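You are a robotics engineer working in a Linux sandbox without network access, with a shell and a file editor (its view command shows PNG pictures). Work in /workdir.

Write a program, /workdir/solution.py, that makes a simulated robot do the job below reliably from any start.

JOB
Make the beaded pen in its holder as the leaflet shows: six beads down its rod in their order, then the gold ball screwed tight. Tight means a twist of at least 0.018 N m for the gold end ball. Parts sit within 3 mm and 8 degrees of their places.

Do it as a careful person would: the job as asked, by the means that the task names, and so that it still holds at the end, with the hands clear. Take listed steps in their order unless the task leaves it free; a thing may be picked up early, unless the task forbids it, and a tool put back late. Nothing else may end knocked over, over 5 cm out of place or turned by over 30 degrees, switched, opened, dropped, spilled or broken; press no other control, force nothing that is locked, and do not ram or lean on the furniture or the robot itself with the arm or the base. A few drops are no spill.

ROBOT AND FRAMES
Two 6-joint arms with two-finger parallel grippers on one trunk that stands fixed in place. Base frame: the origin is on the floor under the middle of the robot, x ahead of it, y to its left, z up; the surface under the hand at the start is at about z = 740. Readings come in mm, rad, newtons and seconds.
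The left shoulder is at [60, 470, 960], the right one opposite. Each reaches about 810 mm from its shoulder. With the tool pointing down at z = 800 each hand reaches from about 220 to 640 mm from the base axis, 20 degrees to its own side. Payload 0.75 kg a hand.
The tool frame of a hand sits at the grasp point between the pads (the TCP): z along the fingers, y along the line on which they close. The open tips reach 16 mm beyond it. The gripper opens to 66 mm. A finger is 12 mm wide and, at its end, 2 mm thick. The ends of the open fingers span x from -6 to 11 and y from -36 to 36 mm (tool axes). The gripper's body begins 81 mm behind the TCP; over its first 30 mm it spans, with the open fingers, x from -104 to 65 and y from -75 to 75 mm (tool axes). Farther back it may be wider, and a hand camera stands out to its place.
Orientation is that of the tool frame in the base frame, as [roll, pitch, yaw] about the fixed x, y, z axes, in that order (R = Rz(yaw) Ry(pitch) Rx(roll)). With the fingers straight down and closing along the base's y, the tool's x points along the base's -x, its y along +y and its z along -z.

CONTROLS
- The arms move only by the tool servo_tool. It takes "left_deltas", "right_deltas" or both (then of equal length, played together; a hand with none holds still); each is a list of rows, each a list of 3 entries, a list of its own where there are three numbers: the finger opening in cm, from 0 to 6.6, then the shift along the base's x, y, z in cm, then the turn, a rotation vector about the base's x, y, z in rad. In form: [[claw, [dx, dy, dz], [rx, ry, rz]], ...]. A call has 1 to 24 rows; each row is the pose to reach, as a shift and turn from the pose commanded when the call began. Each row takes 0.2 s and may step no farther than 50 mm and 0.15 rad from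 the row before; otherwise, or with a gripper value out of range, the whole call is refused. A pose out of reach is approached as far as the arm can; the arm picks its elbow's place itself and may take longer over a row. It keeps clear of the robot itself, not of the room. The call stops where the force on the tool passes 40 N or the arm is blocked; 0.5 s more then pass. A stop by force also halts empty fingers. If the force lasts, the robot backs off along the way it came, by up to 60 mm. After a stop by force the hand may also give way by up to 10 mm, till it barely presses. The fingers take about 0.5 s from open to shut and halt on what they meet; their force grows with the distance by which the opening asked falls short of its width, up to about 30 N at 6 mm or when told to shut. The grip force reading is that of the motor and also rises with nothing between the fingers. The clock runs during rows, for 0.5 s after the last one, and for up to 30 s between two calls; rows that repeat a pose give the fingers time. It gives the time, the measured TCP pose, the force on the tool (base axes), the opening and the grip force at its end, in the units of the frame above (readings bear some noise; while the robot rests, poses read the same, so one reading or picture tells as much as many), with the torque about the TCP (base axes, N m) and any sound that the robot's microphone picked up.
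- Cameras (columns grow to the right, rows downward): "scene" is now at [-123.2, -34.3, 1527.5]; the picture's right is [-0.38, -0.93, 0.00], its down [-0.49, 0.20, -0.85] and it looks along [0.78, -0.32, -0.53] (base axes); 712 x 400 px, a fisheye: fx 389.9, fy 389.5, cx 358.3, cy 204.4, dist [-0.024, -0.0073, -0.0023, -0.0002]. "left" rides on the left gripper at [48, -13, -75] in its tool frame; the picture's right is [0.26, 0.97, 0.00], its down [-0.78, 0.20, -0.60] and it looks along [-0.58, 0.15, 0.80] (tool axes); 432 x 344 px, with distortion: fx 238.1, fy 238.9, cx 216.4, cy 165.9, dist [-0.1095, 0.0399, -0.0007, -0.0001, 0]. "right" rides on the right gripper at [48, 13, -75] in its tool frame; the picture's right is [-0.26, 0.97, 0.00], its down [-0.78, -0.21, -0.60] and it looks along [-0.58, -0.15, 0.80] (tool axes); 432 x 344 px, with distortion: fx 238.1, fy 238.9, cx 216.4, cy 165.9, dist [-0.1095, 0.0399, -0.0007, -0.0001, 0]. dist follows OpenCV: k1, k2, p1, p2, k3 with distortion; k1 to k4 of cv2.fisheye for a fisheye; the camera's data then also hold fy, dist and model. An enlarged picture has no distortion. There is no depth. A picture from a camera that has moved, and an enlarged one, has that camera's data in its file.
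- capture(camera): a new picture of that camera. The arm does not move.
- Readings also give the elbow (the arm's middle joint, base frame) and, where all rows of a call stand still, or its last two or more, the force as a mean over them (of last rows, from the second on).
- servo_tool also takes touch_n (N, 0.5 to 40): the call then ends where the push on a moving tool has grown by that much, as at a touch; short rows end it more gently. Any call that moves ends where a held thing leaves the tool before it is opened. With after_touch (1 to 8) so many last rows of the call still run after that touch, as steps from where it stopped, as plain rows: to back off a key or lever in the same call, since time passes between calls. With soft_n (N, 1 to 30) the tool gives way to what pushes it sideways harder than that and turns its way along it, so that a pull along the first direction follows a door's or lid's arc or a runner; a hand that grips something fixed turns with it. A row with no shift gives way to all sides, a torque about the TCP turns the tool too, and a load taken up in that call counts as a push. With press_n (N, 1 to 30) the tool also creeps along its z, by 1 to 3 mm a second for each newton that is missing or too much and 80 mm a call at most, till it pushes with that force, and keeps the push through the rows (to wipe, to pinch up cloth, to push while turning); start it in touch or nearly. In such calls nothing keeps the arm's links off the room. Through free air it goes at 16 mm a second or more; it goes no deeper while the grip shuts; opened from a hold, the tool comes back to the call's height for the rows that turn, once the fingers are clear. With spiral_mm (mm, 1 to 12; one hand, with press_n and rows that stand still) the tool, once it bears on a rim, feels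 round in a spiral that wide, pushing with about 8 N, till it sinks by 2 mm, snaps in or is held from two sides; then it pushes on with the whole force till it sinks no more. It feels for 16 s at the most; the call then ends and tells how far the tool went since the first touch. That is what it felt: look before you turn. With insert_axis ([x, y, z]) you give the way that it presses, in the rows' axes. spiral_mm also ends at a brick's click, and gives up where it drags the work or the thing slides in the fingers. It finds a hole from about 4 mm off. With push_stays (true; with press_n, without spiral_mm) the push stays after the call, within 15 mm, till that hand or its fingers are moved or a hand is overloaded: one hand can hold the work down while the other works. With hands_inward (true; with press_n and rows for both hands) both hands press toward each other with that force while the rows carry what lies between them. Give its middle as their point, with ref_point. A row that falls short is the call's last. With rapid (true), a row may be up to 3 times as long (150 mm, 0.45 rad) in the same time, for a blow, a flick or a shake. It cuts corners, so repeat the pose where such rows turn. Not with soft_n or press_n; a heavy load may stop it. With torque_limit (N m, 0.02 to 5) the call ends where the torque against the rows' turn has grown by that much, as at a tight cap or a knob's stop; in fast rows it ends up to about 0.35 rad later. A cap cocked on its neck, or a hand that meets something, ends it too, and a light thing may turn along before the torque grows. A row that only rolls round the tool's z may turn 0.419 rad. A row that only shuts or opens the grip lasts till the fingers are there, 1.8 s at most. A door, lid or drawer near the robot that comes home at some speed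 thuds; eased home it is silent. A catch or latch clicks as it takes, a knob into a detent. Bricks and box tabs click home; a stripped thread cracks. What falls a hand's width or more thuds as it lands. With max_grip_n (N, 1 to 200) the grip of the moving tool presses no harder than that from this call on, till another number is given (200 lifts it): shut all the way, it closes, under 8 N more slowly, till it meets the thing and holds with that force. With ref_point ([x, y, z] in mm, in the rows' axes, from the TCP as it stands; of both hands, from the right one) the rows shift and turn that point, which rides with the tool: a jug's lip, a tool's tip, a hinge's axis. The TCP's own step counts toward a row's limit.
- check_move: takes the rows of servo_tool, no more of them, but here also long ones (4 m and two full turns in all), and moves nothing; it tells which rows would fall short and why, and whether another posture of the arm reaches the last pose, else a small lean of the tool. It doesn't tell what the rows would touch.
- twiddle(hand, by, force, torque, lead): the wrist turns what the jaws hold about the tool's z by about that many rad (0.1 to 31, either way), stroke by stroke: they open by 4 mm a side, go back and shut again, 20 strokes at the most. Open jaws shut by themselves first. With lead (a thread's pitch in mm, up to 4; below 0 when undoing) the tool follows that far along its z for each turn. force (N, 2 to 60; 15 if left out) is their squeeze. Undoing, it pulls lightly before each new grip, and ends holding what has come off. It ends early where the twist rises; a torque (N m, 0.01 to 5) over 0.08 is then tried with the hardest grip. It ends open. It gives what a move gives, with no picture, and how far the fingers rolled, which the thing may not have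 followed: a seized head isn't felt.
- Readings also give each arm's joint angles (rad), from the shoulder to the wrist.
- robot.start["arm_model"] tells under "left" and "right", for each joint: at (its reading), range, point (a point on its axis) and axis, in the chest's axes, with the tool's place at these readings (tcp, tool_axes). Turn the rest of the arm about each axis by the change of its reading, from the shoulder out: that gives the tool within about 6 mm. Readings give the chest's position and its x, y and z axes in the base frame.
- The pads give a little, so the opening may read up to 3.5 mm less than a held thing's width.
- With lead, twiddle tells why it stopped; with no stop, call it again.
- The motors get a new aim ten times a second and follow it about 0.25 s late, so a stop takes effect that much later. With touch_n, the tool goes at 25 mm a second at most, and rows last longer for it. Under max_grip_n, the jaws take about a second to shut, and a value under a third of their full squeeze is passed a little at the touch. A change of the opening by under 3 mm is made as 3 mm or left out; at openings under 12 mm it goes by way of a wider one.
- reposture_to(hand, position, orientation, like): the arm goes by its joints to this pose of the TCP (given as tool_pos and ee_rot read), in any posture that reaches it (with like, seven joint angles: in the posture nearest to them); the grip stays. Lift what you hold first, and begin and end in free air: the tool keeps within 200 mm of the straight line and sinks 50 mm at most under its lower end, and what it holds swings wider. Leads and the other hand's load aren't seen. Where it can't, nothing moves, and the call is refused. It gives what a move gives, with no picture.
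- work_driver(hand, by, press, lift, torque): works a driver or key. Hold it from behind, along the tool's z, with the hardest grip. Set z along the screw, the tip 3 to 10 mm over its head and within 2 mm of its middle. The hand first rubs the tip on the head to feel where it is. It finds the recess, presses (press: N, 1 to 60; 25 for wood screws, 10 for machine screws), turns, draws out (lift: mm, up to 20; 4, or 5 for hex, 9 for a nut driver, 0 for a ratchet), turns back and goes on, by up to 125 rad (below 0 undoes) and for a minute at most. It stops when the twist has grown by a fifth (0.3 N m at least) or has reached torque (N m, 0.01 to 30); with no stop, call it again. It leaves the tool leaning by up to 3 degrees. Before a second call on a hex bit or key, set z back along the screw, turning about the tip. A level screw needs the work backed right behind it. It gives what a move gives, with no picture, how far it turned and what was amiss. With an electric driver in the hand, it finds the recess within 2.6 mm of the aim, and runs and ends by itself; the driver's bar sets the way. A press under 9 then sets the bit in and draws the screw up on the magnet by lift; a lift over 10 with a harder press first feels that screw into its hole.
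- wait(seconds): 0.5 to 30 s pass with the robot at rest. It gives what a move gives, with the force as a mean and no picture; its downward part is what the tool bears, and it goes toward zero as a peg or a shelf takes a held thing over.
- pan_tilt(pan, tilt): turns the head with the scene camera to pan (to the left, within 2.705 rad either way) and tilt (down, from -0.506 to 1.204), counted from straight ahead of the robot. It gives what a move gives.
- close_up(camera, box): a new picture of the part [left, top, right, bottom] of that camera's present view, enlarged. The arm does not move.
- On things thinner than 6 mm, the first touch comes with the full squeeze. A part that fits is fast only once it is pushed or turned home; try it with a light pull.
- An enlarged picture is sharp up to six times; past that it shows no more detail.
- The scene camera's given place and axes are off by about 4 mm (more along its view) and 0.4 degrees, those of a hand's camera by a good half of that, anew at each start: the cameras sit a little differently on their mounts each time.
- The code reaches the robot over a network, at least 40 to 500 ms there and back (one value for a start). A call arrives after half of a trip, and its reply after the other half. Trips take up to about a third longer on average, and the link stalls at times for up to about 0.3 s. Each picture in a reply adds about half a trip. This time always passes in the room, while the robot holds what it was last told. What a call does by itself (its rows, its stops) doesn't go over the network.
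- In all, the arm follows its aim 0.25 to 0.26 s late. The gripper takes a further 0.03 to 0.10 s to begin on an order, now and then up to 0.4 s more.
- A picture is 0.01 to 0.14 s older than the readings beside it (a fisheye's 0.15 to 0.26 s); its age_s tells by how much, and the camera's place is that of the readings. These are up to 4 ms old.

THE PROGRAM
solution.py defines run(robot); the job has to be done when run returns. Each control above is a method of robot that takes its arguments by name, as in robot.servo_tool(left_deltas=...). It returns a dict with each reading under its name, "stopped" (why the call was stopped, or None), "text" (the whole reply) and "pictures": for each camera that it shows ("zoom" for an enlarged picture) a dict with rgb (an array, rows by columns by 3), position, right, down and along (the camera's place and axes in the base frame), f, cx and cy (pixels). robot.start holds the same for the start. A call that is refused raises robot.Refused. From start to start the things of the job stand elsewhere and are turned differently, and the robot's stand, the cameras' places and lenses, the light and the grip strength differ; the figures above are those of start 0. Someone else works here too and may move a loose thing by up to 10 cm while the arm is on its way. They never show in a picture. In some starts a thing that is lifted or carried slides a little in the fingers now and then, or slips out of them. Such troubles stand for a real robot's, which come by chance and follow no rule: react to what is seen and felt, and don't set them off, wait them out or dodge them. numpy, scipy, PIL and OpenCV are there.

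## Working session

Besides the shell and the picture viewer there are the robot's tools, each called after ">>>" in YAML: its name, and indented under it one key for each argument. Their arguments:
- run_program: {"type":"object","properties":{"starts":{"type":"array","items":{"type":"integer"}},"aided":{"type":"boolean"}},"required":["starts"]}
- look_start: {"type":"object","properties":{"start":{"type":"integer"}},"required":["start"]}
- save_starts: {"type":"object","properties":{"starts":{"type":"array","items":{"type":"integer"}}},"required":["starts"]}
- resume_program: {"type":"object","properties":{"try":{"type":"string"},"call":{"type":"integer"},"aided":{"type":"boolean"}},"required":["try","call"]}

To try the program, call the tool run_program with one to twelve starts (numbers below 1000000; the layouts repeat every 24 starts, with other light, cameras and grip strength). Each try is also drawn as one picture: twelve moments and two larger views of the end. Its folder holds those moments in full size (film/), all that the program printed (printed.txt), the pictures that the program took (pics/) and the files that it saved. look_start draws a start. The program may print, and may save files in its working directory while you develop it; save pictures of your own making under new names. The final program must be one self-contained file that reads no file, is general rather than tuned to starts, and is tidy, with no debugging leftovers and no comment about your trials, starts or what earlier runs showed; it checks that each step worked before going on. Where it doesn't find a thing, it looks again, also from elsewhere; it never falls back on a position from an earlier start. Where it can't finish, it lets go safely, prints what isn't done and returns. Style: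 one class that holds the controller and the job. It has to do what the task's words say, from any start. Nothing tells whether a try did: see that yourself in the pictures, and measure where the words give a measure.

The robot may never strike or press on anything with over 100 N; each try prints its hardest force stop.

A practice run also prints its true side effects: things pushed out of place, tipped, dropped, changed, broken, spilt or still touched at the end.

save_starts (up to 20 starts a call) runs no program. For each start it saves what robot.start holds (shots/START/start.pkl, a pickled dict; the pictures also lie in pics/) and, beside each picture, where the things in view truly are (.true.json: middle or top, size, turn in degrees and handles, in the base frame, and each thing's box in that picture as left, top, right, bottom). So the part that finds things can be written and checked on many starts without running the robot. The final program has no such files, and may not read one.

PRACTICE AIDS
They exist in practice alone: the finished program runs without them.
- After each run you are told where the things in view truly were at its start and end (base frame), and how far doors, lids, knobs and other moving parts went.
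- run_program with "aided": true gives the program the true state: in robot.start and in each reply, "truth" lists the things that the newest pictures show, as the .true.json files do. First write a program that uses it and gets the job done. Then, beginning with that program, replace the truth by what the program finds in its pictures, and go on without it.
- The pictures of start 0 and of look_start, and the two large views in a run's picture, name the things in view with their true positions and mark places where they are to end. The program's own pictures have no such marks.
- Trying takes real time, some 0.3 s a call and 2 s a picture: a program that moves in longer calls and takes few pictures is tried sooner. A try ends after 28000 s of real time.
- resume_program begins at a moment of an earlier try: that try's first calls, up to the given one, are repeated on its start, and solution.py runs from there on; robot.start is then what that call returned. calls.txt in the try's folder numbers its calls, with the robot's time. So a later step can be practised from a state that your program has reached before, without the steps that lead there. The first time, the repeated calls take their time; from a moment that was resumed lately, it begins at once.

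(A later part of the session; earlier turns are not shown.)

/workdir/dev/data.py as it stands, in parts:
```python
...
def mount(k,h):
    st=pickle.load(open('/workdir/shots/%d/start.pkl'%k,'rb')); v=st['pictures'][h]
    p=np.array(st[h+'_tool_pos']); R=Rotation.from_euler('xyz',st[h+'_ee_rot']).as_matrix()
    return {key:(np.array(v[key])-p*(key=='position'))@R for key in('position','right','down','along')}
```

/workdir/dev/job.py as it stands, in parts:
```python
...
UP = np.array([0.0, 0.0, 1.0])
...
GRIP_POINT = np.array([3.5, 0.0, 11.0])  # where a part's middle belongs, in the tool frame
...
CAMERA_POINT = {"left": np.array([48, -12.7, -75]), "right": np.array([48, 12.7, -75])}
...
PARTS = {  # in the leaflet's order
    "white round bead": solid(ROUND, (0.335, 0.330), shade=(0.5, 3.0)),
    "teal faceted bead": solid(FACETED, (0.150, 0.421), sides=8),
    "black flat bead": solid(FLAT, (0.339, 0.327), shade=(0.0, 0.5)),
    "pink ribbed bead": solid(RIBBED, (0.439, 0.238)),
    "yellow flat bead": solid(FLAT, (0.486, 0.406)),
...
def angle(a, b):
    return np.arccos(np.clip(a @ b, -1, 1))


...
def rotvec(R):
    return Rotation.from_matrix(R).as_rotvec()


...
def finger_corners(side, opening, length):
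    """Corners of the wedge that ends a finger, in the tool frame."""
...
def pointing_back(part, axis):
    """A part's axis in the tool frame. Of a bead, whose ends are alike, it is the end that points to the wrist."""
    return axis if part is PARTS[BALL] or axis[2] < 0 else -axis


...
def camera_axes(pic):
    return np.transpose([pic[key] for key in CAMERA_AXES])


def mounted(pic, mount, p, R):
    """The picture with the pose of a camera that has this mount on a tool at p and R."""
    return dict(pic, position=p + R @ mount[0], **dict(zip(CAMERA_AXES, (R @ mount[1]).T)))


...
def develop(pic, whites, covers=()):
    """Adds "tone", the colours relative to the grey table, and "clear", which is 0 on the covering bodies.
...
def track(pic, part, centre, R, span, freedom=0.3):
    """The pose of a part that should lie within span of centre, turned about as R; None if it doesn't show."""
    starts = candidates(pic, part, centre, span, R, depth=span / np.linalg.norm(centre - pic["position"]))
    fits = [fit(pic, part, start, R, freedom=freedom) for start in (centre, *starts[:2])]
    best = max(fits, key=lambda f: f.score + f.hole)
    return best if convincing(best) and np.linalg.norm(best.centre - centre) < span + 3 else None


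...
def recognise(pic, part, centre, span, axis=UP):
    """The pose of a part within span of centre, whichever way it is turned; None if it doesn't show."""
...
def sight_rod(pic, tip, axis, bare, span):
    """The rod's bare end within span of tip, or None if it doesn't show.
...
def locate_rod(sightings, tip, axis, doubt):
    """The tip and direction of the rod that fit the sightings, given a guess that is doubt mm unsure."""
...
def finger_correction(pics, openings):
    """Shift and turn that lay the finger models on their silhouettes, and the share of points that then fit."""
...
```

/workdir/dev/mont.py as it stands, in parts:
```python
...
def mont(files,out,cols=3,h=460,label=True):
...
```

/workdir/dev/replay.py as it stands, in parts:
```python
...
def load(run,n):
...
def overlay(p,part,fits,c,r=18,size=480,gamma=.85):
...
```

```bash
cd /workdir; cut -c1-170 runs/054_start254/calls.txt | sed -n 140,215p | tr '\n' ';'; echo; ls runs/054_start254/pics | grep png | sed -n 30,100p | tr '\n' ' '; cat dev/mont.py
```

```text
140 167.8 s close_up;141 169.2 s servo_tool;142 170.4 s servo_tool;143 172.1 s servo_tool;144 172.2 s close_up;145 173.9 s servo_tool;146 175.3 s servo_tool;147 175.4 s close_up;148 177.3 s servo_tool;149 177.4 s close_up;150 179.0 s servo_tool;151 180.4 s servo_tool;152 180.5 s close_up;153 181.8 s servo_tool;154 183.4 s servo_tool;155 185.1 s servo_tool;156 186.5 s servo_tool;157 188.1 s servo_tool;158 188.2 s close_up;159 189.4 s servo_tool;160 190.4 s servo_tool;161 193.1 s servo_tool;162 194.1 s servo_tool;163 194.3 s close_up;164 194.5 s close_up;165 198.5 s close_up;166 201.8 s servo_tool;167 202.8 s servo_tool;168 202.9 s close_up;169 205.4 s servo_tool;170 206.4 s servo_tool;171 206.6 s close_up;172 209.1 s servo_tool;173 210.1 s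 servo_tool;174 210.2 s close_up;175 213.5 s servo_tool;176 214.5 s servo_tool;177 214.6 s close_up;178 216.7 s servo_tool;179 217.7 s servo_tool;180 217.9 s close_up;181 219.8 s servo_tool;182 220.8 s servo_tool;183 221.0 s close_up;184 223.6 s servo_tool;185 224.6 s servo_tool;186 227.8 s servo_tool;187 228.9 s servo_tool;188 229.0 s close_up;189 231.5 s servo_tool;190 232.5 s servo_tool;191 232.6 s close_up;192 235.2 s servo_tool;193 236.2 s servo_tool;194 236.3 s close_up;195 239.7 s servo_tool;196 240.7 s servo_tool;197 240.8 s close_up;198 242.9 s servo_tool;199 243.9 s servo_tool;200 244.1 s close_up;201 246.2 s servo_tool;202 247.2 s servo_tool;203 247.4 s close_up;204 250.3 s servo_tool;205 251.3 s servo_tool;206 251.4 s close_up;207 251.6 s close_up;208 255.9 s close_up;209 258.4 s servo_tool;210 259.4 s servo_tool;211 259.6 s close_up;212 262.1 s servo_tool;213 263.2 s servo_tool;214 263.3 s close_up;215 265.9 s servo_tool;
098_zoom.png 099_zoom.png 100_zoom.png 101_zoom.png 102_zoom.png 106_zoom.png 108_zoom.png 112_zoom.png 116_zoom.png 121_zoom.png 123_zoom.png 129_zoom.png 134_zoom.png 137_zoom.png 139_zoom.png 144_zoom.png 147_zoom.png 149_zoom.png 154_zoom.png 157_zoom.png 159_zoom.png 163_zoom.png 167_zoom.png 171_zoom.png 173_zoom.png 176_zoom.png 183_zoom.png 188_zoom.png 189_zoom.png 190_zoom.png 194_zoom.png 197_zoom.png 201_zoom.png 204_zoom.png 207_zoom.png 211_zoom.png 216_zoom.png 220_zoom.png 223_zoom.png 226_zoom.png 229_zoom.png 233_zoom.png 236_zoom.png 237_zoom.png 238_zoom.png 242_zoom.png 245_zoom.png 248_zoom.png 251_zoom.png 255_zoom.png 258_zoom.png 263_zoom.png 267_zoom.png 270_zoom.png 273_zoom.png 276_zoom.png 279_zoom.png 283_zoom.png 284_zoom.png 285_zoom.png 288_zoom.png 291_zoom.png 295_zoom.png 298_zoom.png 301_zoom.png 304_zoom.png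 310_zoom.png 313_zoom.png 316_zoom.png 319_zoom.png 322_zoom.png import sys,cv2,numpy as np
def mont(files,out,cols=3,h=460,label=True):
    ims=[]
    for f in files:
        im=cv2.imread(f) if isinstance(f,str) else f
        s=min(h/im.shape[0],h*1.3/im.shape[1]); im=cv2.resize(im,None,fx=s,fy=s,interpolation=cv2.INTER_AREA if s<1 else cv2.INTER_CUBIC)
        if label and isinstance(f,str): cv2.putText(im,f.split('/')[-1][:-4],(3,16),0,0.5,(0,255,255),1)
        ims.append(im)
    W=max(i.shape[1] for i in ims);H=max(i.shape[0] for i in ims)
    rows=(len(ims)+cols-1)//cols; M=np.zeros((rows*H,cols*W,3),np.uint8)
    for k,im in enumerate(ims): M[k//cols*H:k//cols*H+im.shape[0],k%cols*W:k%cols*W+im.shape[1]]=im
    cv2.imwrite(out,M)
if __name__=='__main__':
    mont(sys.argv[4:],sys.argv[1],int(sys.argv[2]),int(sys.argv[3]))
```

```bash
cd /workdir
cp solution.py dev/job_054.py; P=runs/054_start254/pics; python3 dev/mont.py /tmp/m1.png 6 215 $(for n in 101 102 106 108 112 116 121 123 129 134 137 139 144 147 149 154 157 159 163 167 171 173 176 183; do echo $P/${n}_zoom.png; done)
```

```text
(no output)
```

View /tmp/m1.png

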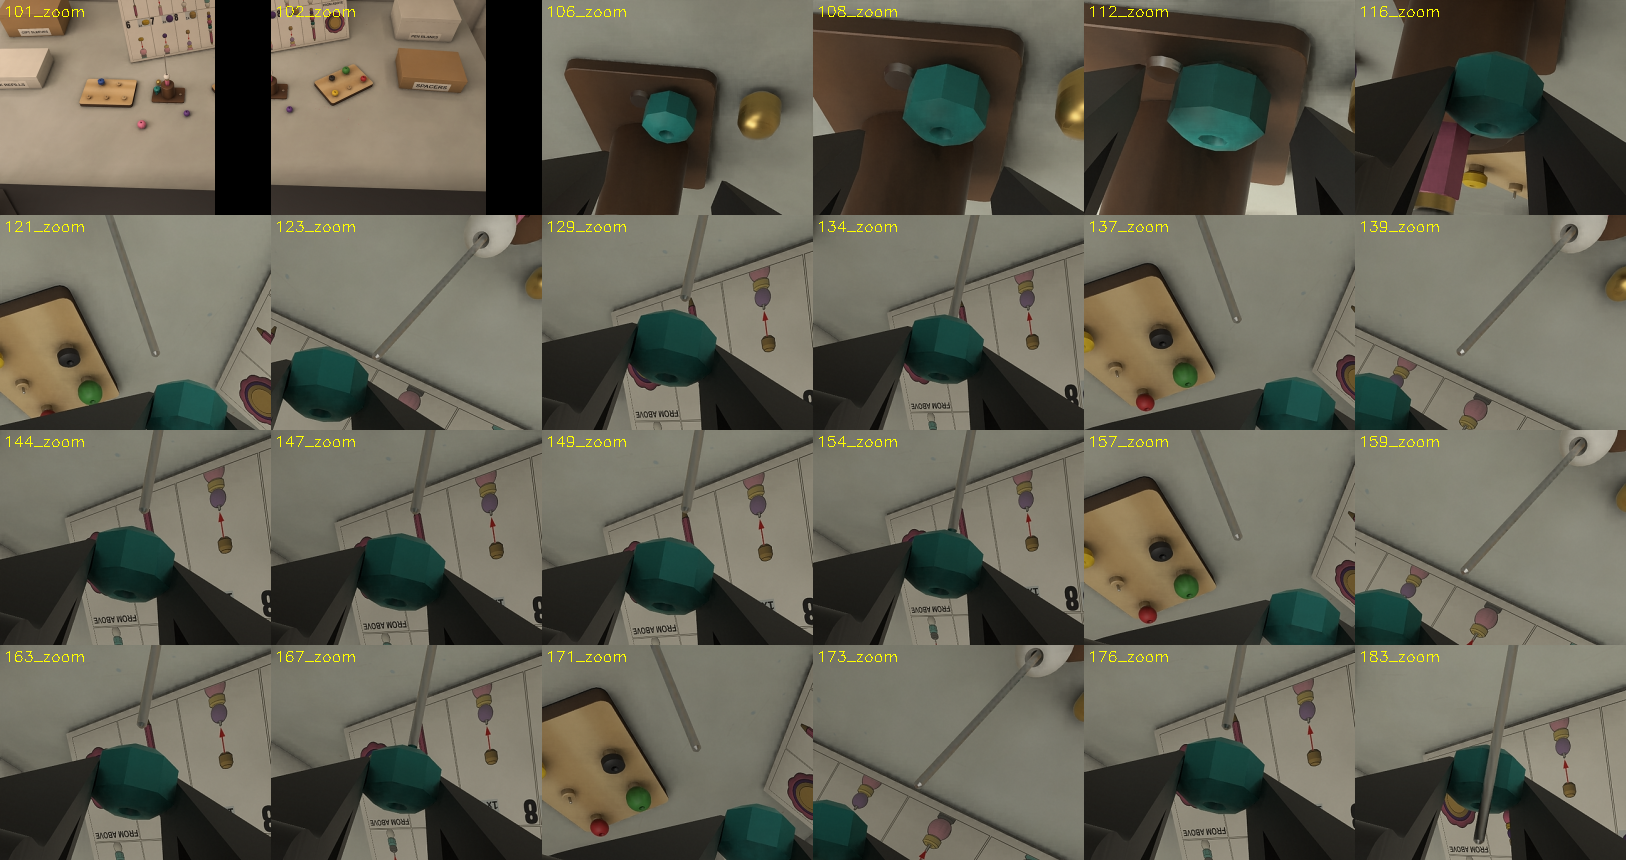

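```bash
cd /workdir; P=runs/054_start254/pics; python3 dev/mont.py /tmp/m2.png 3 430 $(for n in 129 134 149 154 176 183; do echo $P/${n}_zoom.png; done); cat $P/176_zoom.json; ls $P | grep png | sed -n 1,32p | tr '\n' ' '; cat dev/wrap.py; cat dev/stub.py; cat dev/stubr.py; cat dev/replay.py; cat dev/build.sh
```

```text
{"position": [450.1, 157.5, 960.3], "right": [0.4386, 0.8775, -0.1942], "down": [0.2614, 0.0821, 0.9617], "along": [0.8598, -0.4726, -0.1933], "f": 623.0, "cx": 211.8, "cy": 322.1, "age_s": 0.092}000_left.png 000_right.png 000_scene.png 004_zoom.png 007_zoom.png 011_zoom.png 014_zoom.png 016_scene.png 017_zoom.png 018_zoom.png 019_zoom.png 020_zoom.png 025_zoom.png 027_zoom.png 032_zoom.png 033_zoom.png 037_zoom.png 039_zoom.png 044_zoom.png 047_zoom.png 052_zoom.png 057_zoom.png 059_zoom.png 063_zoom.png 074_zoom.png 077_zoom.png 080_zoom.png 084_zoom.png 092_zoom.png 098_zoom.png 099_zoom.png 100_zoom.png """logging wrapper (development only)"""
import sys,os,time,traceback,pickle; sys.path.insert(0,'/workdir/dev')
import numpy as np,cv2
import job
from job import *
np.set_printoptions(linewidth=200,formatter={'float':lambda x:f'{x:.1f}','int':str})
S=Record(calls=0,t=0,truth={},depth=0,n=0,m=None,f=None,pic=0,save=True)
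T0=time.time(); LIMIT=120*60
def log(*a):
    if S.f is None: S.f=open('log.txt','w'); os.makedirs('dbg',exist_ok=True)
    print(f"{S.calls:4d} {S.t:6.1f} "+' '*S.depth+' '.join(str(x) for x in a),file=S.f,flush=True)
class Proxy:
    def __init__(s,r): s.r=r; s.start=r.start; s.Refused=r.Refused; s.note(r.start)
    def note(s,rep):
        S.t=rep.get('t',S.t)
        for t in rep.get('truth') or []: S.truth[t['name']]=dict(t,call=S.calls)
        if rep.get('stopped'): log('STOPPED',rep['stopped'].split(';')[0],*[rep.get(h+k) for h in SIDE for k in ('_ft_force','_moment','_opening') if h in rep['stopped']])
        for k in rep:
            if 'reach' in k: log('REACH',k,rep[k])
    def __getattr__(s,k):
        def call(**a):
            if time.time()-T0>LIMIT: raise TimeoutError('dev wall limit')
            rep=getattr(s.r,k)(**a); S.calls+=1; s.note(rep); return rep
        return call
def pt(u): return tuple(np.round(np.asarray(u)*2+.5).astype(int))
def big(p): return cv2.resize((255*np.clip(p['rgb']/np.percentile(p['rgb'],99.5),0,1)**.85).astype(np.uint8),None,fx=2,fy=2,interpolation=cv2.INTER_CUBIC)
def save(im,p,c,r,kind):
    s=int(2*r*p['f']/((c-p['position'])@p['along'])); im=cv2.getRectSubPix(im,(2*s,2*s),tuple(float(x) for x in project(p,c)*2))
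    im=cv2.resize(im,(360,360),interpolation=cv2.INTER_AREA); S.n+=1
    name=f'{S.n:03d}_{S.calls}_{kind}'; cv2.imwrite(f'dbg/{name}.jpg',im[:,:,::-1]); return f'#{S.n}'
def keep(kind,pic,*a):
    p={k:v for k,v in pic.items() if k not in('tone','rgb','clear')}; p['png']=cv2.imencode('.png',pic['rgb'][:,:,::-1])[1]; p['clear']=cv2.imencode('.png',np.uint8(pic['clear']))[1]
    pickle.dump((kind,p,a),open(f'dbg/{S.n:03d}.pkl','wb'))
def pname(part): return next(n for n,p in {**PARTS,**SPARES}.items() if p is part)
def tool(pic,c): return (c-pic['tool'][0])@pic['tool'][1] if 'tool' in pic else c
def fitted(kind,fn):
    def w(pic,part,centre,*a,**k):
        t0=time.process_time(); f=fn(pic,part,centre,*a,**k); im=big(pic); dt=time.process_time()-t0
        cv2.drawMarker(im,pt(project(pic,centre)),(255,0,0),0,14,1)
        if f and part is PARTS[BALL]: S.ball=f.centre
        if f:
            for u in project(pic,outline(pic,f.centre+part.vertices@f.R.T,40)[0]): cv2.circle(im,pt(u),2,(0,255,0),-1)
            ax=f.R[:,2]*np.sign(f.R[:,2]@(pic['position']-f.centre))
            for u in project(pic,mouth(part,f.centre,ax))[::2]: cv2.circle(im,pt(u),2,(0,255,0),-1)
        tag=save(im,pic,f.centre if f else centre,20 if f else 45,kind+'_'+pname(part)[:4]); keep(kind,pic,pname(part),centre,a,k)
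        log(kind,tag,pname(part)[:4],f"d={f.centre-centre} tool={tool(pic,f.centre)} axis={np.degrees(np.arcsin(f.axis[:2]))*np.sign(f.axis[2])}{'+-'[int(f.axis[2]<0)]} sc={f.score:.2f} hole={f.hole:.2f} {dt:.1f}s" if f else 'NONE')
        return f
    return w
job.track=fitted('track',job.track); job.recognise=fitted('recog',job.recognise)
_sr=job.sight_rod
def sr(pic,tip,axis,bare,span):
    s=_sr(pic,tip,axis,bare,span); im=big(pic); cv2.drawMarker(im,pt(project(pic,tip)),(255,0,0),0,14,1); c=tip
    if s:
        dist=np.linalg.norm(tip-s.origin); c=s.origin+s.sight*dist; d=np.cross(s.normal,s.sight)
        cv2.circle(im,pt(project(pic,c)),int(2*ROD_RADIUS*pic['f']/dist)+4,(0,255,0),1)
        for t in np.arange(4,s.length+1,4): cv2.circle(im,pt(project(pic,c+d*t)),2,(0,255,0),-1)
    tag=save(im,pic,c,20 if s else span+15,'rod'); keep('rod',pic,tip,axis,bare,span)
    log('rod',tag,f"merit={s.merit:.2f} d={c-tip+ROD_RADIUS*axis}" if s else 'NONE'); return s
job.sight_rod=sr
_lr=job.locate_rod
def lr(ss,tip,axis,doubt):
    r=_lr(ss,tip,axis,doubt)
    if len(ss)>1: log('locate',f"{r[0]} d={r[0]-tip} axis={np.degrees(r[1][:2])} misfit={r[2]:.1f}")
    return r
job.locate_rod=lr
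_fc=job.finger_correction
def fc(*a):
    r=_fc(*a); log('fingers',r[0],np.degrees(rotvec(r[1])),f'{r[2]:.2f}'); return r
job.finger_correction=fc
_bm=job.board_misfits
def bm(a,b,h):
    r=_bm(a,b,h)
    for p in (a,b): S.n+=1; keep('board',p,pname(h.part),h.centre); cv2.imwrite(f'dbg/w{S.n:03d}_board.png',p['rgb'][:,:,::-1])
    log('BOARD',f'#{S.n}',pname(h.part)[:4],r,b['tool'][0]-a['tool'][0],truth(pname(h.part)),truth('blue faceted bead')); return r
job.board_misfits=bm
def truth(name):
    t=S.truth.get(name); return f"{name[:4]}@{t['call']}:{t['centre']} t{t['tilt']} y{t['yaw']:.0f}" if t else ''
def short(x):
    if isinstance(x,Record): return pname(x)[:4] if hasattr(x,'vertices') else getattr(x,'name','.')
    if isinstance(x,np.ndarray) and x.ndim==2: return 'R'
    return str(x) if not isinstance(x,float) else f'{x:.2f}'
def traced(name,after=None,quiet=False):
    fn=getattr(job.PenMaker,name)
    def w(self,*a,**k):
        if not quiet: log('>',name,self.arm.hand[0],*[short(x) for x in a if not callable(x)]); S.depth+=1
        try: r=fn(self,*a,**k)
        except Exception as e:
            if not quiet: log('RAISE',repr(e))
            raise
        finally: S.depth-=not quiet
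        if after and (text:=after(self,r,*a)): log('=',name,text)
        return r
    setattr(job.PenMaker,name,w)
def held(m):
    h=m.arm.held; return f"c={h.centre} lean={np.degrees(np.arctan2(-h.axis[0],-h.axis[2])):.1f} side={np.degrees(h.axis[1]):.1f} op={m.reading[m.arm.hand+'_opening']} "+truth(pname(h.part))
def force(m): return f"F={np.array(m.reading[m.arm.hand+'_ft_force'])}"
for n in 'lift unjam withdraw put_on pick set_down thread tighten learn_rod search clear_hand close_in calibrate'.split(): traced(n)
traced('align',lambda m,r,*a:f"tip={r[0]} off={m.where(m.arm.held.entry)-r[0]} elbow={m.joints()[2]} {truth('pink pen blank')} {truth(pname(m.arm.held.part))}")
traced('find_rod',lambda m,r,*a:f"{r} skew={np.degrees(rotvec(m.arm.skew))}")
traced('move',lambda m,r,g,*a:f"err={forward(m.arm.hand,m.joints())[0]-forward(m.arm.hand,g)[0]} dq={np.round((m.joints()-g)*1e3).astype(int)} {''.join('-0+'[int(w)+1] for w in m.arm.way)} sag={np.round(m.arm.sag[:5]*1e3).astype(int)} drag={np.round(m.arm.drag[:3]*1e3).astype(int)}",True)
traced('lower',lambda m,r,pt,top,*a:f"went={m.where(pt)-top} {force(m)} tip={m.where([9,0,15.7])}")
traced('inspect',lambda m,r,*a:held(m),True)
traced('set_fingers',lambda m,r,o:f"{o} -> {m.reading[m.arm.hand+'_opening']} {force(m)} M={-np.array(m.reading[m.arm.hand+'_moment'])@m.pose()[1][:,2]:.3f}",True)
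traced('plan_grasp',lambda m,r,i:f"{r.hand} heading={np.degrees(bearing(-r.R[:,0])):.0f} radial={np.degrees(bearing(i.place-SHOULDER[r.hand])):.0f} tilt={np.degrees(np.arcsin(-r.R[2,0])):.0f} op={r.opening} merit={r.merit:.1f}",True)
traced('survey',lambda m,r:f"pen={m.pen.middle[:2]} boards={[(b.middle[:2].round().tolist(),round(np.degrees(b.yaw))) for b in m.boards]} "+' '.join(f"{n[:4]}{i.place.round().astype(int)}{i.merit:.2f}" for n,i in m.items.items()),True)
traced('is_on',lambda m,r,n:f"{n[:4]} {r} {truth(n)}",True)
traced('stroke',lambda m,r,by,back:f"by={by:.2f} elbow={m.joints()[2]:.2f} before: {truth(BALL)} {truth('pink pen blank')}",True)
traced('is_tight',lambda m,r,c:f"{r} h={m.heights[-1]:.2f} {truth(BALL)}",True)
traced('identify',lambda m,r,spots:' '.join(f"{n[:4]}{i.place.round().astype(int)}{i.merit:.2f}" for n,i in r.items()) if spots and spots[0].origin[2]<1400 else '',True)
traced('is_caught',lambda m,r,tip:f"{r} went={m.where(m.arm.held.entry)-tip}",True)
_lb=job.last_bead
def lb(pic,c,span):
    r=_lb(pic,c,span)
    if r is not None and S.ball is not None: log('gap',f"{np.linalg.norm(S.ball-r):.2f} {S.ball-r} {truth(BALL)}")
    return r
job.last_bead=lb; S.ball=None
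def go(robot,fn=None):
    m=S.m=job.PenMaker(Proxy(robot)); t0=time.process_time()
    try: (fn or job.PenMaker.make)(m)
    except Exception:
        log(traceback.format_exc()); print(traceback.format_exc()[-600:])
    print(f"calls {S.calls} t {S.t:.0f} cpu {time.process_time()-t0:.0f}")
def drills(robot,drops=0,hide=()):
    """practice only: let parts fall on the way to the rod, and hide one from the survey"""
    rng=np.random.default_rng(int(abs(robot.start['left_tool_pos'][0])*10)+drills.seed)
    todo=set(rng.choice(list(PARTS),drops,replace=False)); hide=set(hide); log('drills',todo,hide)
    thread,play,pick=job.PenMaker.thread,job.PenMaker.play,job.PenMaker.pick
    def th(self):
        name=pname(self.arm.held.part)
        if name in todo:
            todo.remove(name)
            def pl(steps,**o):
                del self.play
                k=int(rng.integers(1,len(steps)+1)); play(self,steps[:k-1]+[(steps[k-1][0],30),(steps[min(k,len(steps)-1)][0],30)])
                self.arm.held=None; self.robot.wait(seconds=1); raise RuntimeError(f'drill drop at row {k}/{len(steps)} z={self.pose()[0]}')
            self.play=pl
        return thread(self)
    def pk(self,name):
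        if name in hide: hide.remove(name); self.items.pop(name,None)
        return pick(self,name)
    job.PenMaker.thread,job.PenMaker.pick=th,pk
drills.seed=0
def faces():
    """practice only: the first part found lying is taken end to end"""
    import inspect,textwrap
    src=open(job.__file__).read(); a=src.index('    def plan_grasp'); b=src.index('    def hover')
    src=textwrap.dedent(src[a:b]); assert '(0, 4, 45, 45, 30)' in src
    ns=dict(vars(job)); exec(src.replace('(0, 4, 45, 45, 30)','(40, 44, 45, 45, 0)'),ns)
    usual,setdown=job.PenMaker.plan_grasp,job.PenMaker.set_down; st=Record(armed=True,used=False)
    def pg(self,item):
        if st.armed and abs(item.axis[2])<0.3:
            r=ns['plan_grasp'](self,item); st.used=True; log('FACES',r.hand,r.merit,r.R.T@item.axis); return r
        return usual(self,item)
    def sd(self):
        if st.used: st.armed=False
        return setdown(self)
    job.PenMaker.plan_grasp,job.PenMaker.set_down=pg,sd
def doubt(robot):
    """practice only: the first time the ball is rightly caught, deny it or fail"""
    fn=job.PenMaker.is_caught; st=Record(armed=True); mode=int(abs(robot.start['left_tool_pos'][0])*10)%2
    def ic(self,tip):
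        r=fn(self,tip)
        if r and st.armed and self.arm.held.part is PARTS[BALL]:
            st.armed=False; log('DOUBT',mode)
            if mode: raise RuntimeError('drill failure with the ball seated')
            return False
        return r
    job.PenMaker.is_caught=ic
import sys; sys.path.insert(0,'/workdir/dev')
import wrap
def run(robot):
    wrap.go(robot)
import sys; sys.path.insert(0,'/workdir/dev')
import wrap, numpy as np, job
class Resumed:
    def __init__(s,r):
        s.r=r; s.Refused=r.Refused; pics={}; truth=[]
        for c in ('scene','left','right'):
            rep=r.capture(camera=c); pics[c]=rep['pictures'][c]; truth+=rep.get('truth') or []
        s.start=dict(r.wait(seconds=0.5),pictures=pics,truth=truth)
    def __getattr__(s,k): return getattr(s.r,k)
def run(robot):
    def go(m):
        m.prepare(); T=wrap.S.truth
        names=list(job.PARTS); k=next(i for i,n in enumerate(names) if n in T and T[n]['centre'][2]<800)
        m.done=names[:k]
        m.persist(m.fit,names[k]); m.done.append(names[k])
        m.park(); m.survey()
    wrap.go(Resumed(robot),go)
"""load pictures that wrap.py kept"""
import sys,pickle,glob; sys.path.insert(0,'/workdir/dev')
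import numpy as np,cv2
import job
from job import *
np.set_printoptions(linewidth=200,precision=2,suppress=True)
def load(run,n):
    kind,p,a=pickle.load(open(f'/workdir/runs/{run}/dbg/{n:03d}.pkl' if isinstance(n,int) else n,'rb'))
    p['rgb']=cv2.imdecode(p.pop('png'),1)[:,:,::-1].copy(); clear=cv2.imdecode(p.pop('clear'),0).astype(np.float32)
    q=develop(p,[])
    # same white as in the run
    rgb=cv2.GaussianBlur(p['rgb'].astype(np.float32),(0,0),0.7)+2
    some=rgb[::4,::4][cv2.dilate(clear,np.ones((7,7)))[::4,::4]>0]
    grey=some[(np.ptp(some,axis=1)<0.13*some.sum(1))&(some.sum(1)>210)]
    white=np.median(grey,0) if len(grey)>100 else np.float32([140,133,118])
    q['tone']=rgb/white; q['clear']=clear; q['white']=white
    return kind,q,a
def pt(u,k): return tuple(np.round((np.asarray(u)+.5)*k-.5).astype(int))
def overlay(p,part,fits,c,r=18,size=480,gamma=.85):
    k=3; im=cv2.resize((255*np.clip(p['rgb']/np.percentile(p['rgb'],99.5),0,1)**gamma).astype(np.uint8),None,fx=k,fy=k,interpolation=cv2.INTER_CUBIC)
    for f,col in zip(fits,((0,255,0),(255,0,0),(0,0,255))):
        if f is None: continue
        for u in project(p,outline(p,f.centre+part.vertices@f.R.T,60)[0]): cv2.circle(im,pt(u,k),2,col,-1)
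        ax=f.R[:,2]*np.sign(f.R[:,2]@(p['position']-f.centre))
        for u in project(p,mouth(part,f.centre,ax)): cv2.circle(im,pt(u,k),2,col,-1)
    s=int(k*r*p['f']/((c-p['position'])@p['along'])); im=cv2.getRectSubPix(im,(2*s,2*s),tuple(float(x) for x in project(p,c)*k))
    return cv2.resize(im,(size,size),interpolation=cv2.INTER_AREA)[:,:,::-1].copy()
#!/bin/sh
cd /workdir/dev && cat parts/*.py > job.py
```

View /tmp/m2.png

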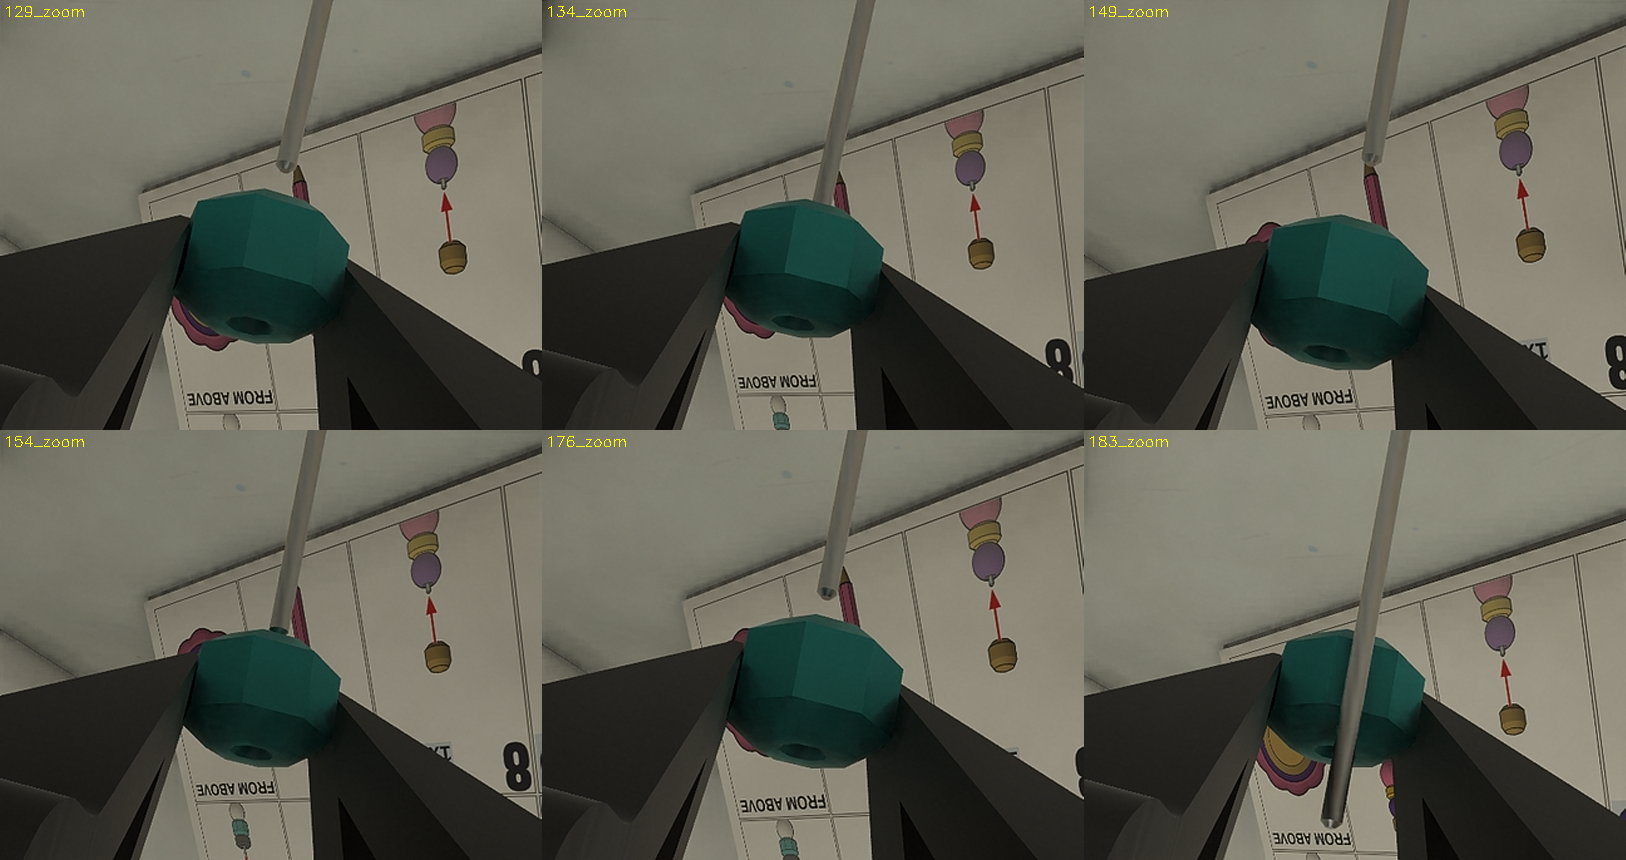

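```bash
cd /workdir; cat > dev/rp.py <<'E'
"""replays look() on the pictures of an unlogged run"""
import sys,json; sys.path.insert(0,'/workdir/dev')
import numpy as np,cv2,job
from job import *
from replay import overlay
def raw(run,name):
    b=f'/workdir/runs/{run}/pics/{name}'
    p={k:(np.array(v) if isinstance(v,list) and k!='dist' else v) for k,v in json.load(open(b+'.json')).items()}
    p['rgb']=cv2.imread(b+'.png')[:,:,::-1].copy(); return p
class Arm:
    def __init__(s,run,hand,given,cal):
        s.run,s.hand,s.given=run,hand,given; s.mount=CAMERA_POINT[hand],given; s.skew=np.eye(3); s.whites=[]
        pics=[develop(mounted(s.look(n,o),s.mount,np.zeros(3),np.eye(3)),[]) for n,o in zip(cal,(36,16))]
        shift,R,share=finger_correction(pics,(36,16)); print('calib',shift,np.degrees(rotvec(R)),share)
        s.mount=(s.mount[0]-shift-GRIP_POINT)@R+GRIP_POINT,R.T@s.mount[1]
    def look(s,n,opening):
        pic=raw(s.run,f'{n:03d}_zoom')
        R=Rotation.from_matrix(camera_axes(pic)@s.given.T).as_matrix()
        p,R=pic['position']-R@CAMERA_POINT[s.hand],s.skew@R
        fingers=[p+finger_corners(side,opening,60)@R.T for side in (-1,1)]
        return develop(dict(mounted(pic,s.mount,p,R),tool=(p,R)),s.whites,fingers)
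GIVEN={'left':Rotation.from_matrix(np.array([[0.26,0.97,0],[-0.78,0.20,-0.60],[-0.58,0.15,0.80]]).T).as_matrix(),
       'right':Rotation.from_matrix(np.array([[-0.26,0.97,0],[-0.78,-0.21,-0.60],[-0.58,-0.15,0.80]]).T).as_matrix()}
E
cat > /tmp/a.py <<'E'
import sys; sys.path.insert(0,'/workdir/dev')
from rp import *
import pickle,glob
from mont import mont
st=pickle.load(open(sorted(glob.glob('/workdir/shots/*/start.pkl'))[0],'rb'))
given=Rotation.from_euler('xyz',st['left_ee_rot']).as_matrix().T@camera_axes(st['pictures']['left'])
A=Arm('054_start254','left',given,(4,7))
part=PARTS['teal faceted bead']
# rod sightings
tip=np.array([525.,110,913]); bare=96-17
for pair in ((25,27),(52,57),(57,59),(121,123),(137,139),(157,159),(171,173)):
    ss=[sight_rod(A.look(n,19),tip,UP,bare if pair[0]>100 else 96,30) for n in pair]
    if all(ss):
        f,ax,mis=locate_rod(ss,tip,UP,12); print(pair,f,np.degrees(ax[:2]),round(mis,2),[round(s.merit,2) for s in ss]); tip=f
    else: print(pair,ss)
ims=[]
for n in (116,129,134,144,147,149,154,163,167,176,183):
    pic=A.look(n,19); p,R=pic['tool']
    if n==116: c,Rh=GRIP_POINT,R.T@np.eye(3); f=recognise(pic,part,p+R@c,10,UP)
    else: f=track(pic,part,p+R@c,R@Rh,5)
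    g=recognise(pic,part,p+R@c,10,R@Rh[:,2])
    for lab,x in (('t',f),('r',g)):
        if x: a=pointing_back(part,R.T@x.axis); print(n,lab,R.T@(x.centre-p),'lean %.1f side %.1f'%(np.degrees(np.arctan2(-a[0],-a[2])),np.degrees(a[1])),'sc %.2f hole %.2f'%(x.score,x.hole),'entry-tip',x.centre-part.half*(R@a)-tip, 'up',np.degrees(angle(R@a,UP)).round(1))
    c,Rh=R.T@(f.centre-p),R.T@f.R
    ims.append(overlay(pic,part,[f,g],f.centre,16,400))
mont(ims,'/tmp/m3.png',4,400)
E
python3 /tmp/a.py
```

```text
calib [-0.8  -0.78  1.45] [0.11 0.03 0.41] 0.9618583262422096
(25, 27) [524.85 110.56 911.89] [0.88 1.52] 0.27 [2.98, 2.95]
(52, 57) [None, namespace(origin=array([478.97, 183.05, 989.67]), sight=array([ 0.4 , -0.62, -0.68]), normal=array([ 0.82,  0.57, -0.03]), length=np.float64(29.633141954186158), merit=3.0220141410827637)]
(57, 59) [525.38 111.5  912.36] [0.96 1.45] 0.34 [3.02, 2.94]
(121, 123) [526.27 112.42 912.17] [0.75 1.38] 0.91 [3.02, 3.12]
(137, 139) [527.41 110.76 912.33] [1.24 0.92] 0.08 [2.93, 3.06]
(157, 159) [527.3  111.59 912.36] [1.16 0.89] 0.42 [2.99, 3.1]
(171, 173) [526.94 111.35 912.16] [1.29 0.74] 0.68 [2.96, 3.04]
116 t [ 6.49  0.03 11.41] lean 40.9 side -1.3 sc 0.79 hole 0.71 entry-tip [  18.6    36.05 -121.07] up 2.3
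116 r [ 6.49  0.03 11.41] lean 40.9 side -1.3 sc 0.79 hole 0.71 entry-tip [  18.6    36.05 -121.07] up 2.3
129 t [ 6.42  0.08 11.71] lean 41.3 side 0.3 sc 0.78 hole 0.79 entry-tip [0.1  0.59 6.67] up 3.9
129 r [ 6.42  0.09 11.71] lean 41.3 side 0.2 sc 0.77 hole 0.79 entry-tip [0.1  0.6  6.67] up 3.9
134 t [ 6.45  0.05 11.44] lean 43.5 side 0.4 sc 0.78 hole 0.80 entry-tip [ 3.3  -2.24  0.77] up 3.3
134 r [ 6.45  0.06 11.45] lean 43.5 side 0.4 sc 0.78 hole 0.79 entry-tip [ 3.31 -2.25  0.77] up 3.3
144 t [ 6.43  0.08 11.51] lean 43.4 side 0.1 sc 0.80 hole 0.80 entry-tip [ 1.57 -0.67  6.87] up 1.3
144 r [ 6.43  0.08 11.5 ] lean 43.4 side 0.2 sc 0.79 hole 0.80 entry-tip [ 1.55 -0.67  6.88] up 1.4
147 t [ 6.44  0.07 11.5 ] lean 43.5 side 0.6 sc 0.78 hole 0.83 entry-tip [ 1.36 -0.43  8.79] up 2.1
147 r [ 6.44  0.07 11.51] lean 43.5 side 0.6 sc 0.77 hole 0.83 entry-tip [ 1.37 -0.44  8.79] up 2.1
149 t [ 6.49  0.07 11.41] lean 43.4 side 0.1 sc 0.78 hole 0.82 entry-tip [ 0.71 -0.51 10.35] up 0.9
149 r [ 6.48  0.07 11.44] lean 43.4 side 0.1 sc 0.77 hole 0.82 entry-tip [ 0.73 -0.52 10.34] up 0.9
154 t [ 6.48  0.05 11.43] lean 43.7 side 0.5 sc 0.81 hole 0.80 entry-tip [ 5.65 -2.5   0.58] up 2.1
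154 r [ 6.45  0.05 11.49] lean 43.6 side 0.5 sc 0.81 hole 0.78 entry-tip [ 5.71 -2.55  0.56] up 2.1
163 t [ 6.49  0.06 11.47] lean 43.6 side 0.2 sc 0.81 hole 0.78 entry-tip [2.27 0.81 6.84] up 1.3
163 r [ 6.49  0.06 11.46] lean 43.6 side 0.3 sc 0.80 hole 0.77 entry-tip [2.25 0.8  6.84] up 1.4
167 t [ 6.53  0.05 11.39] lean 43.7 side 0.1 sc 0.78 hole 0.80 entry-tip [ 4.48 -3.43  0.59] up 2.0
167 r [ 6.53  0.04 11.4 ] lean 43.7 side 0.2 sc 0.78 hole 0.79 entry-tip [ 4.48 -3.46  0.58] up 2.1
176 t [ 6.48  0.07 11.52] lean 43.5 side 0.1 sc 0.82 hole 0.78 entry-tip [1.29 1.07 5.66] up 1.4
176 r [ 6.48  0.07 11.53] lean 43.5 side 0.1 sc 0.81 hole 0.77 entry-tip [1.3  1.06 5.66] up 1.4
183 t [ 6.55  0.02 11.39] lean 43.6 side -0.3 sc 0.70 hole 0.45 entry-tip [  5.06  -1.17 -26.53] up 1.0
183 r [ 6.55  0.01 11.4 ] lean 43.5 side -0.5 sc 0.73 hole 0.46 entry-tip [  5.09  -1.16 -26.53] up 0.9
```

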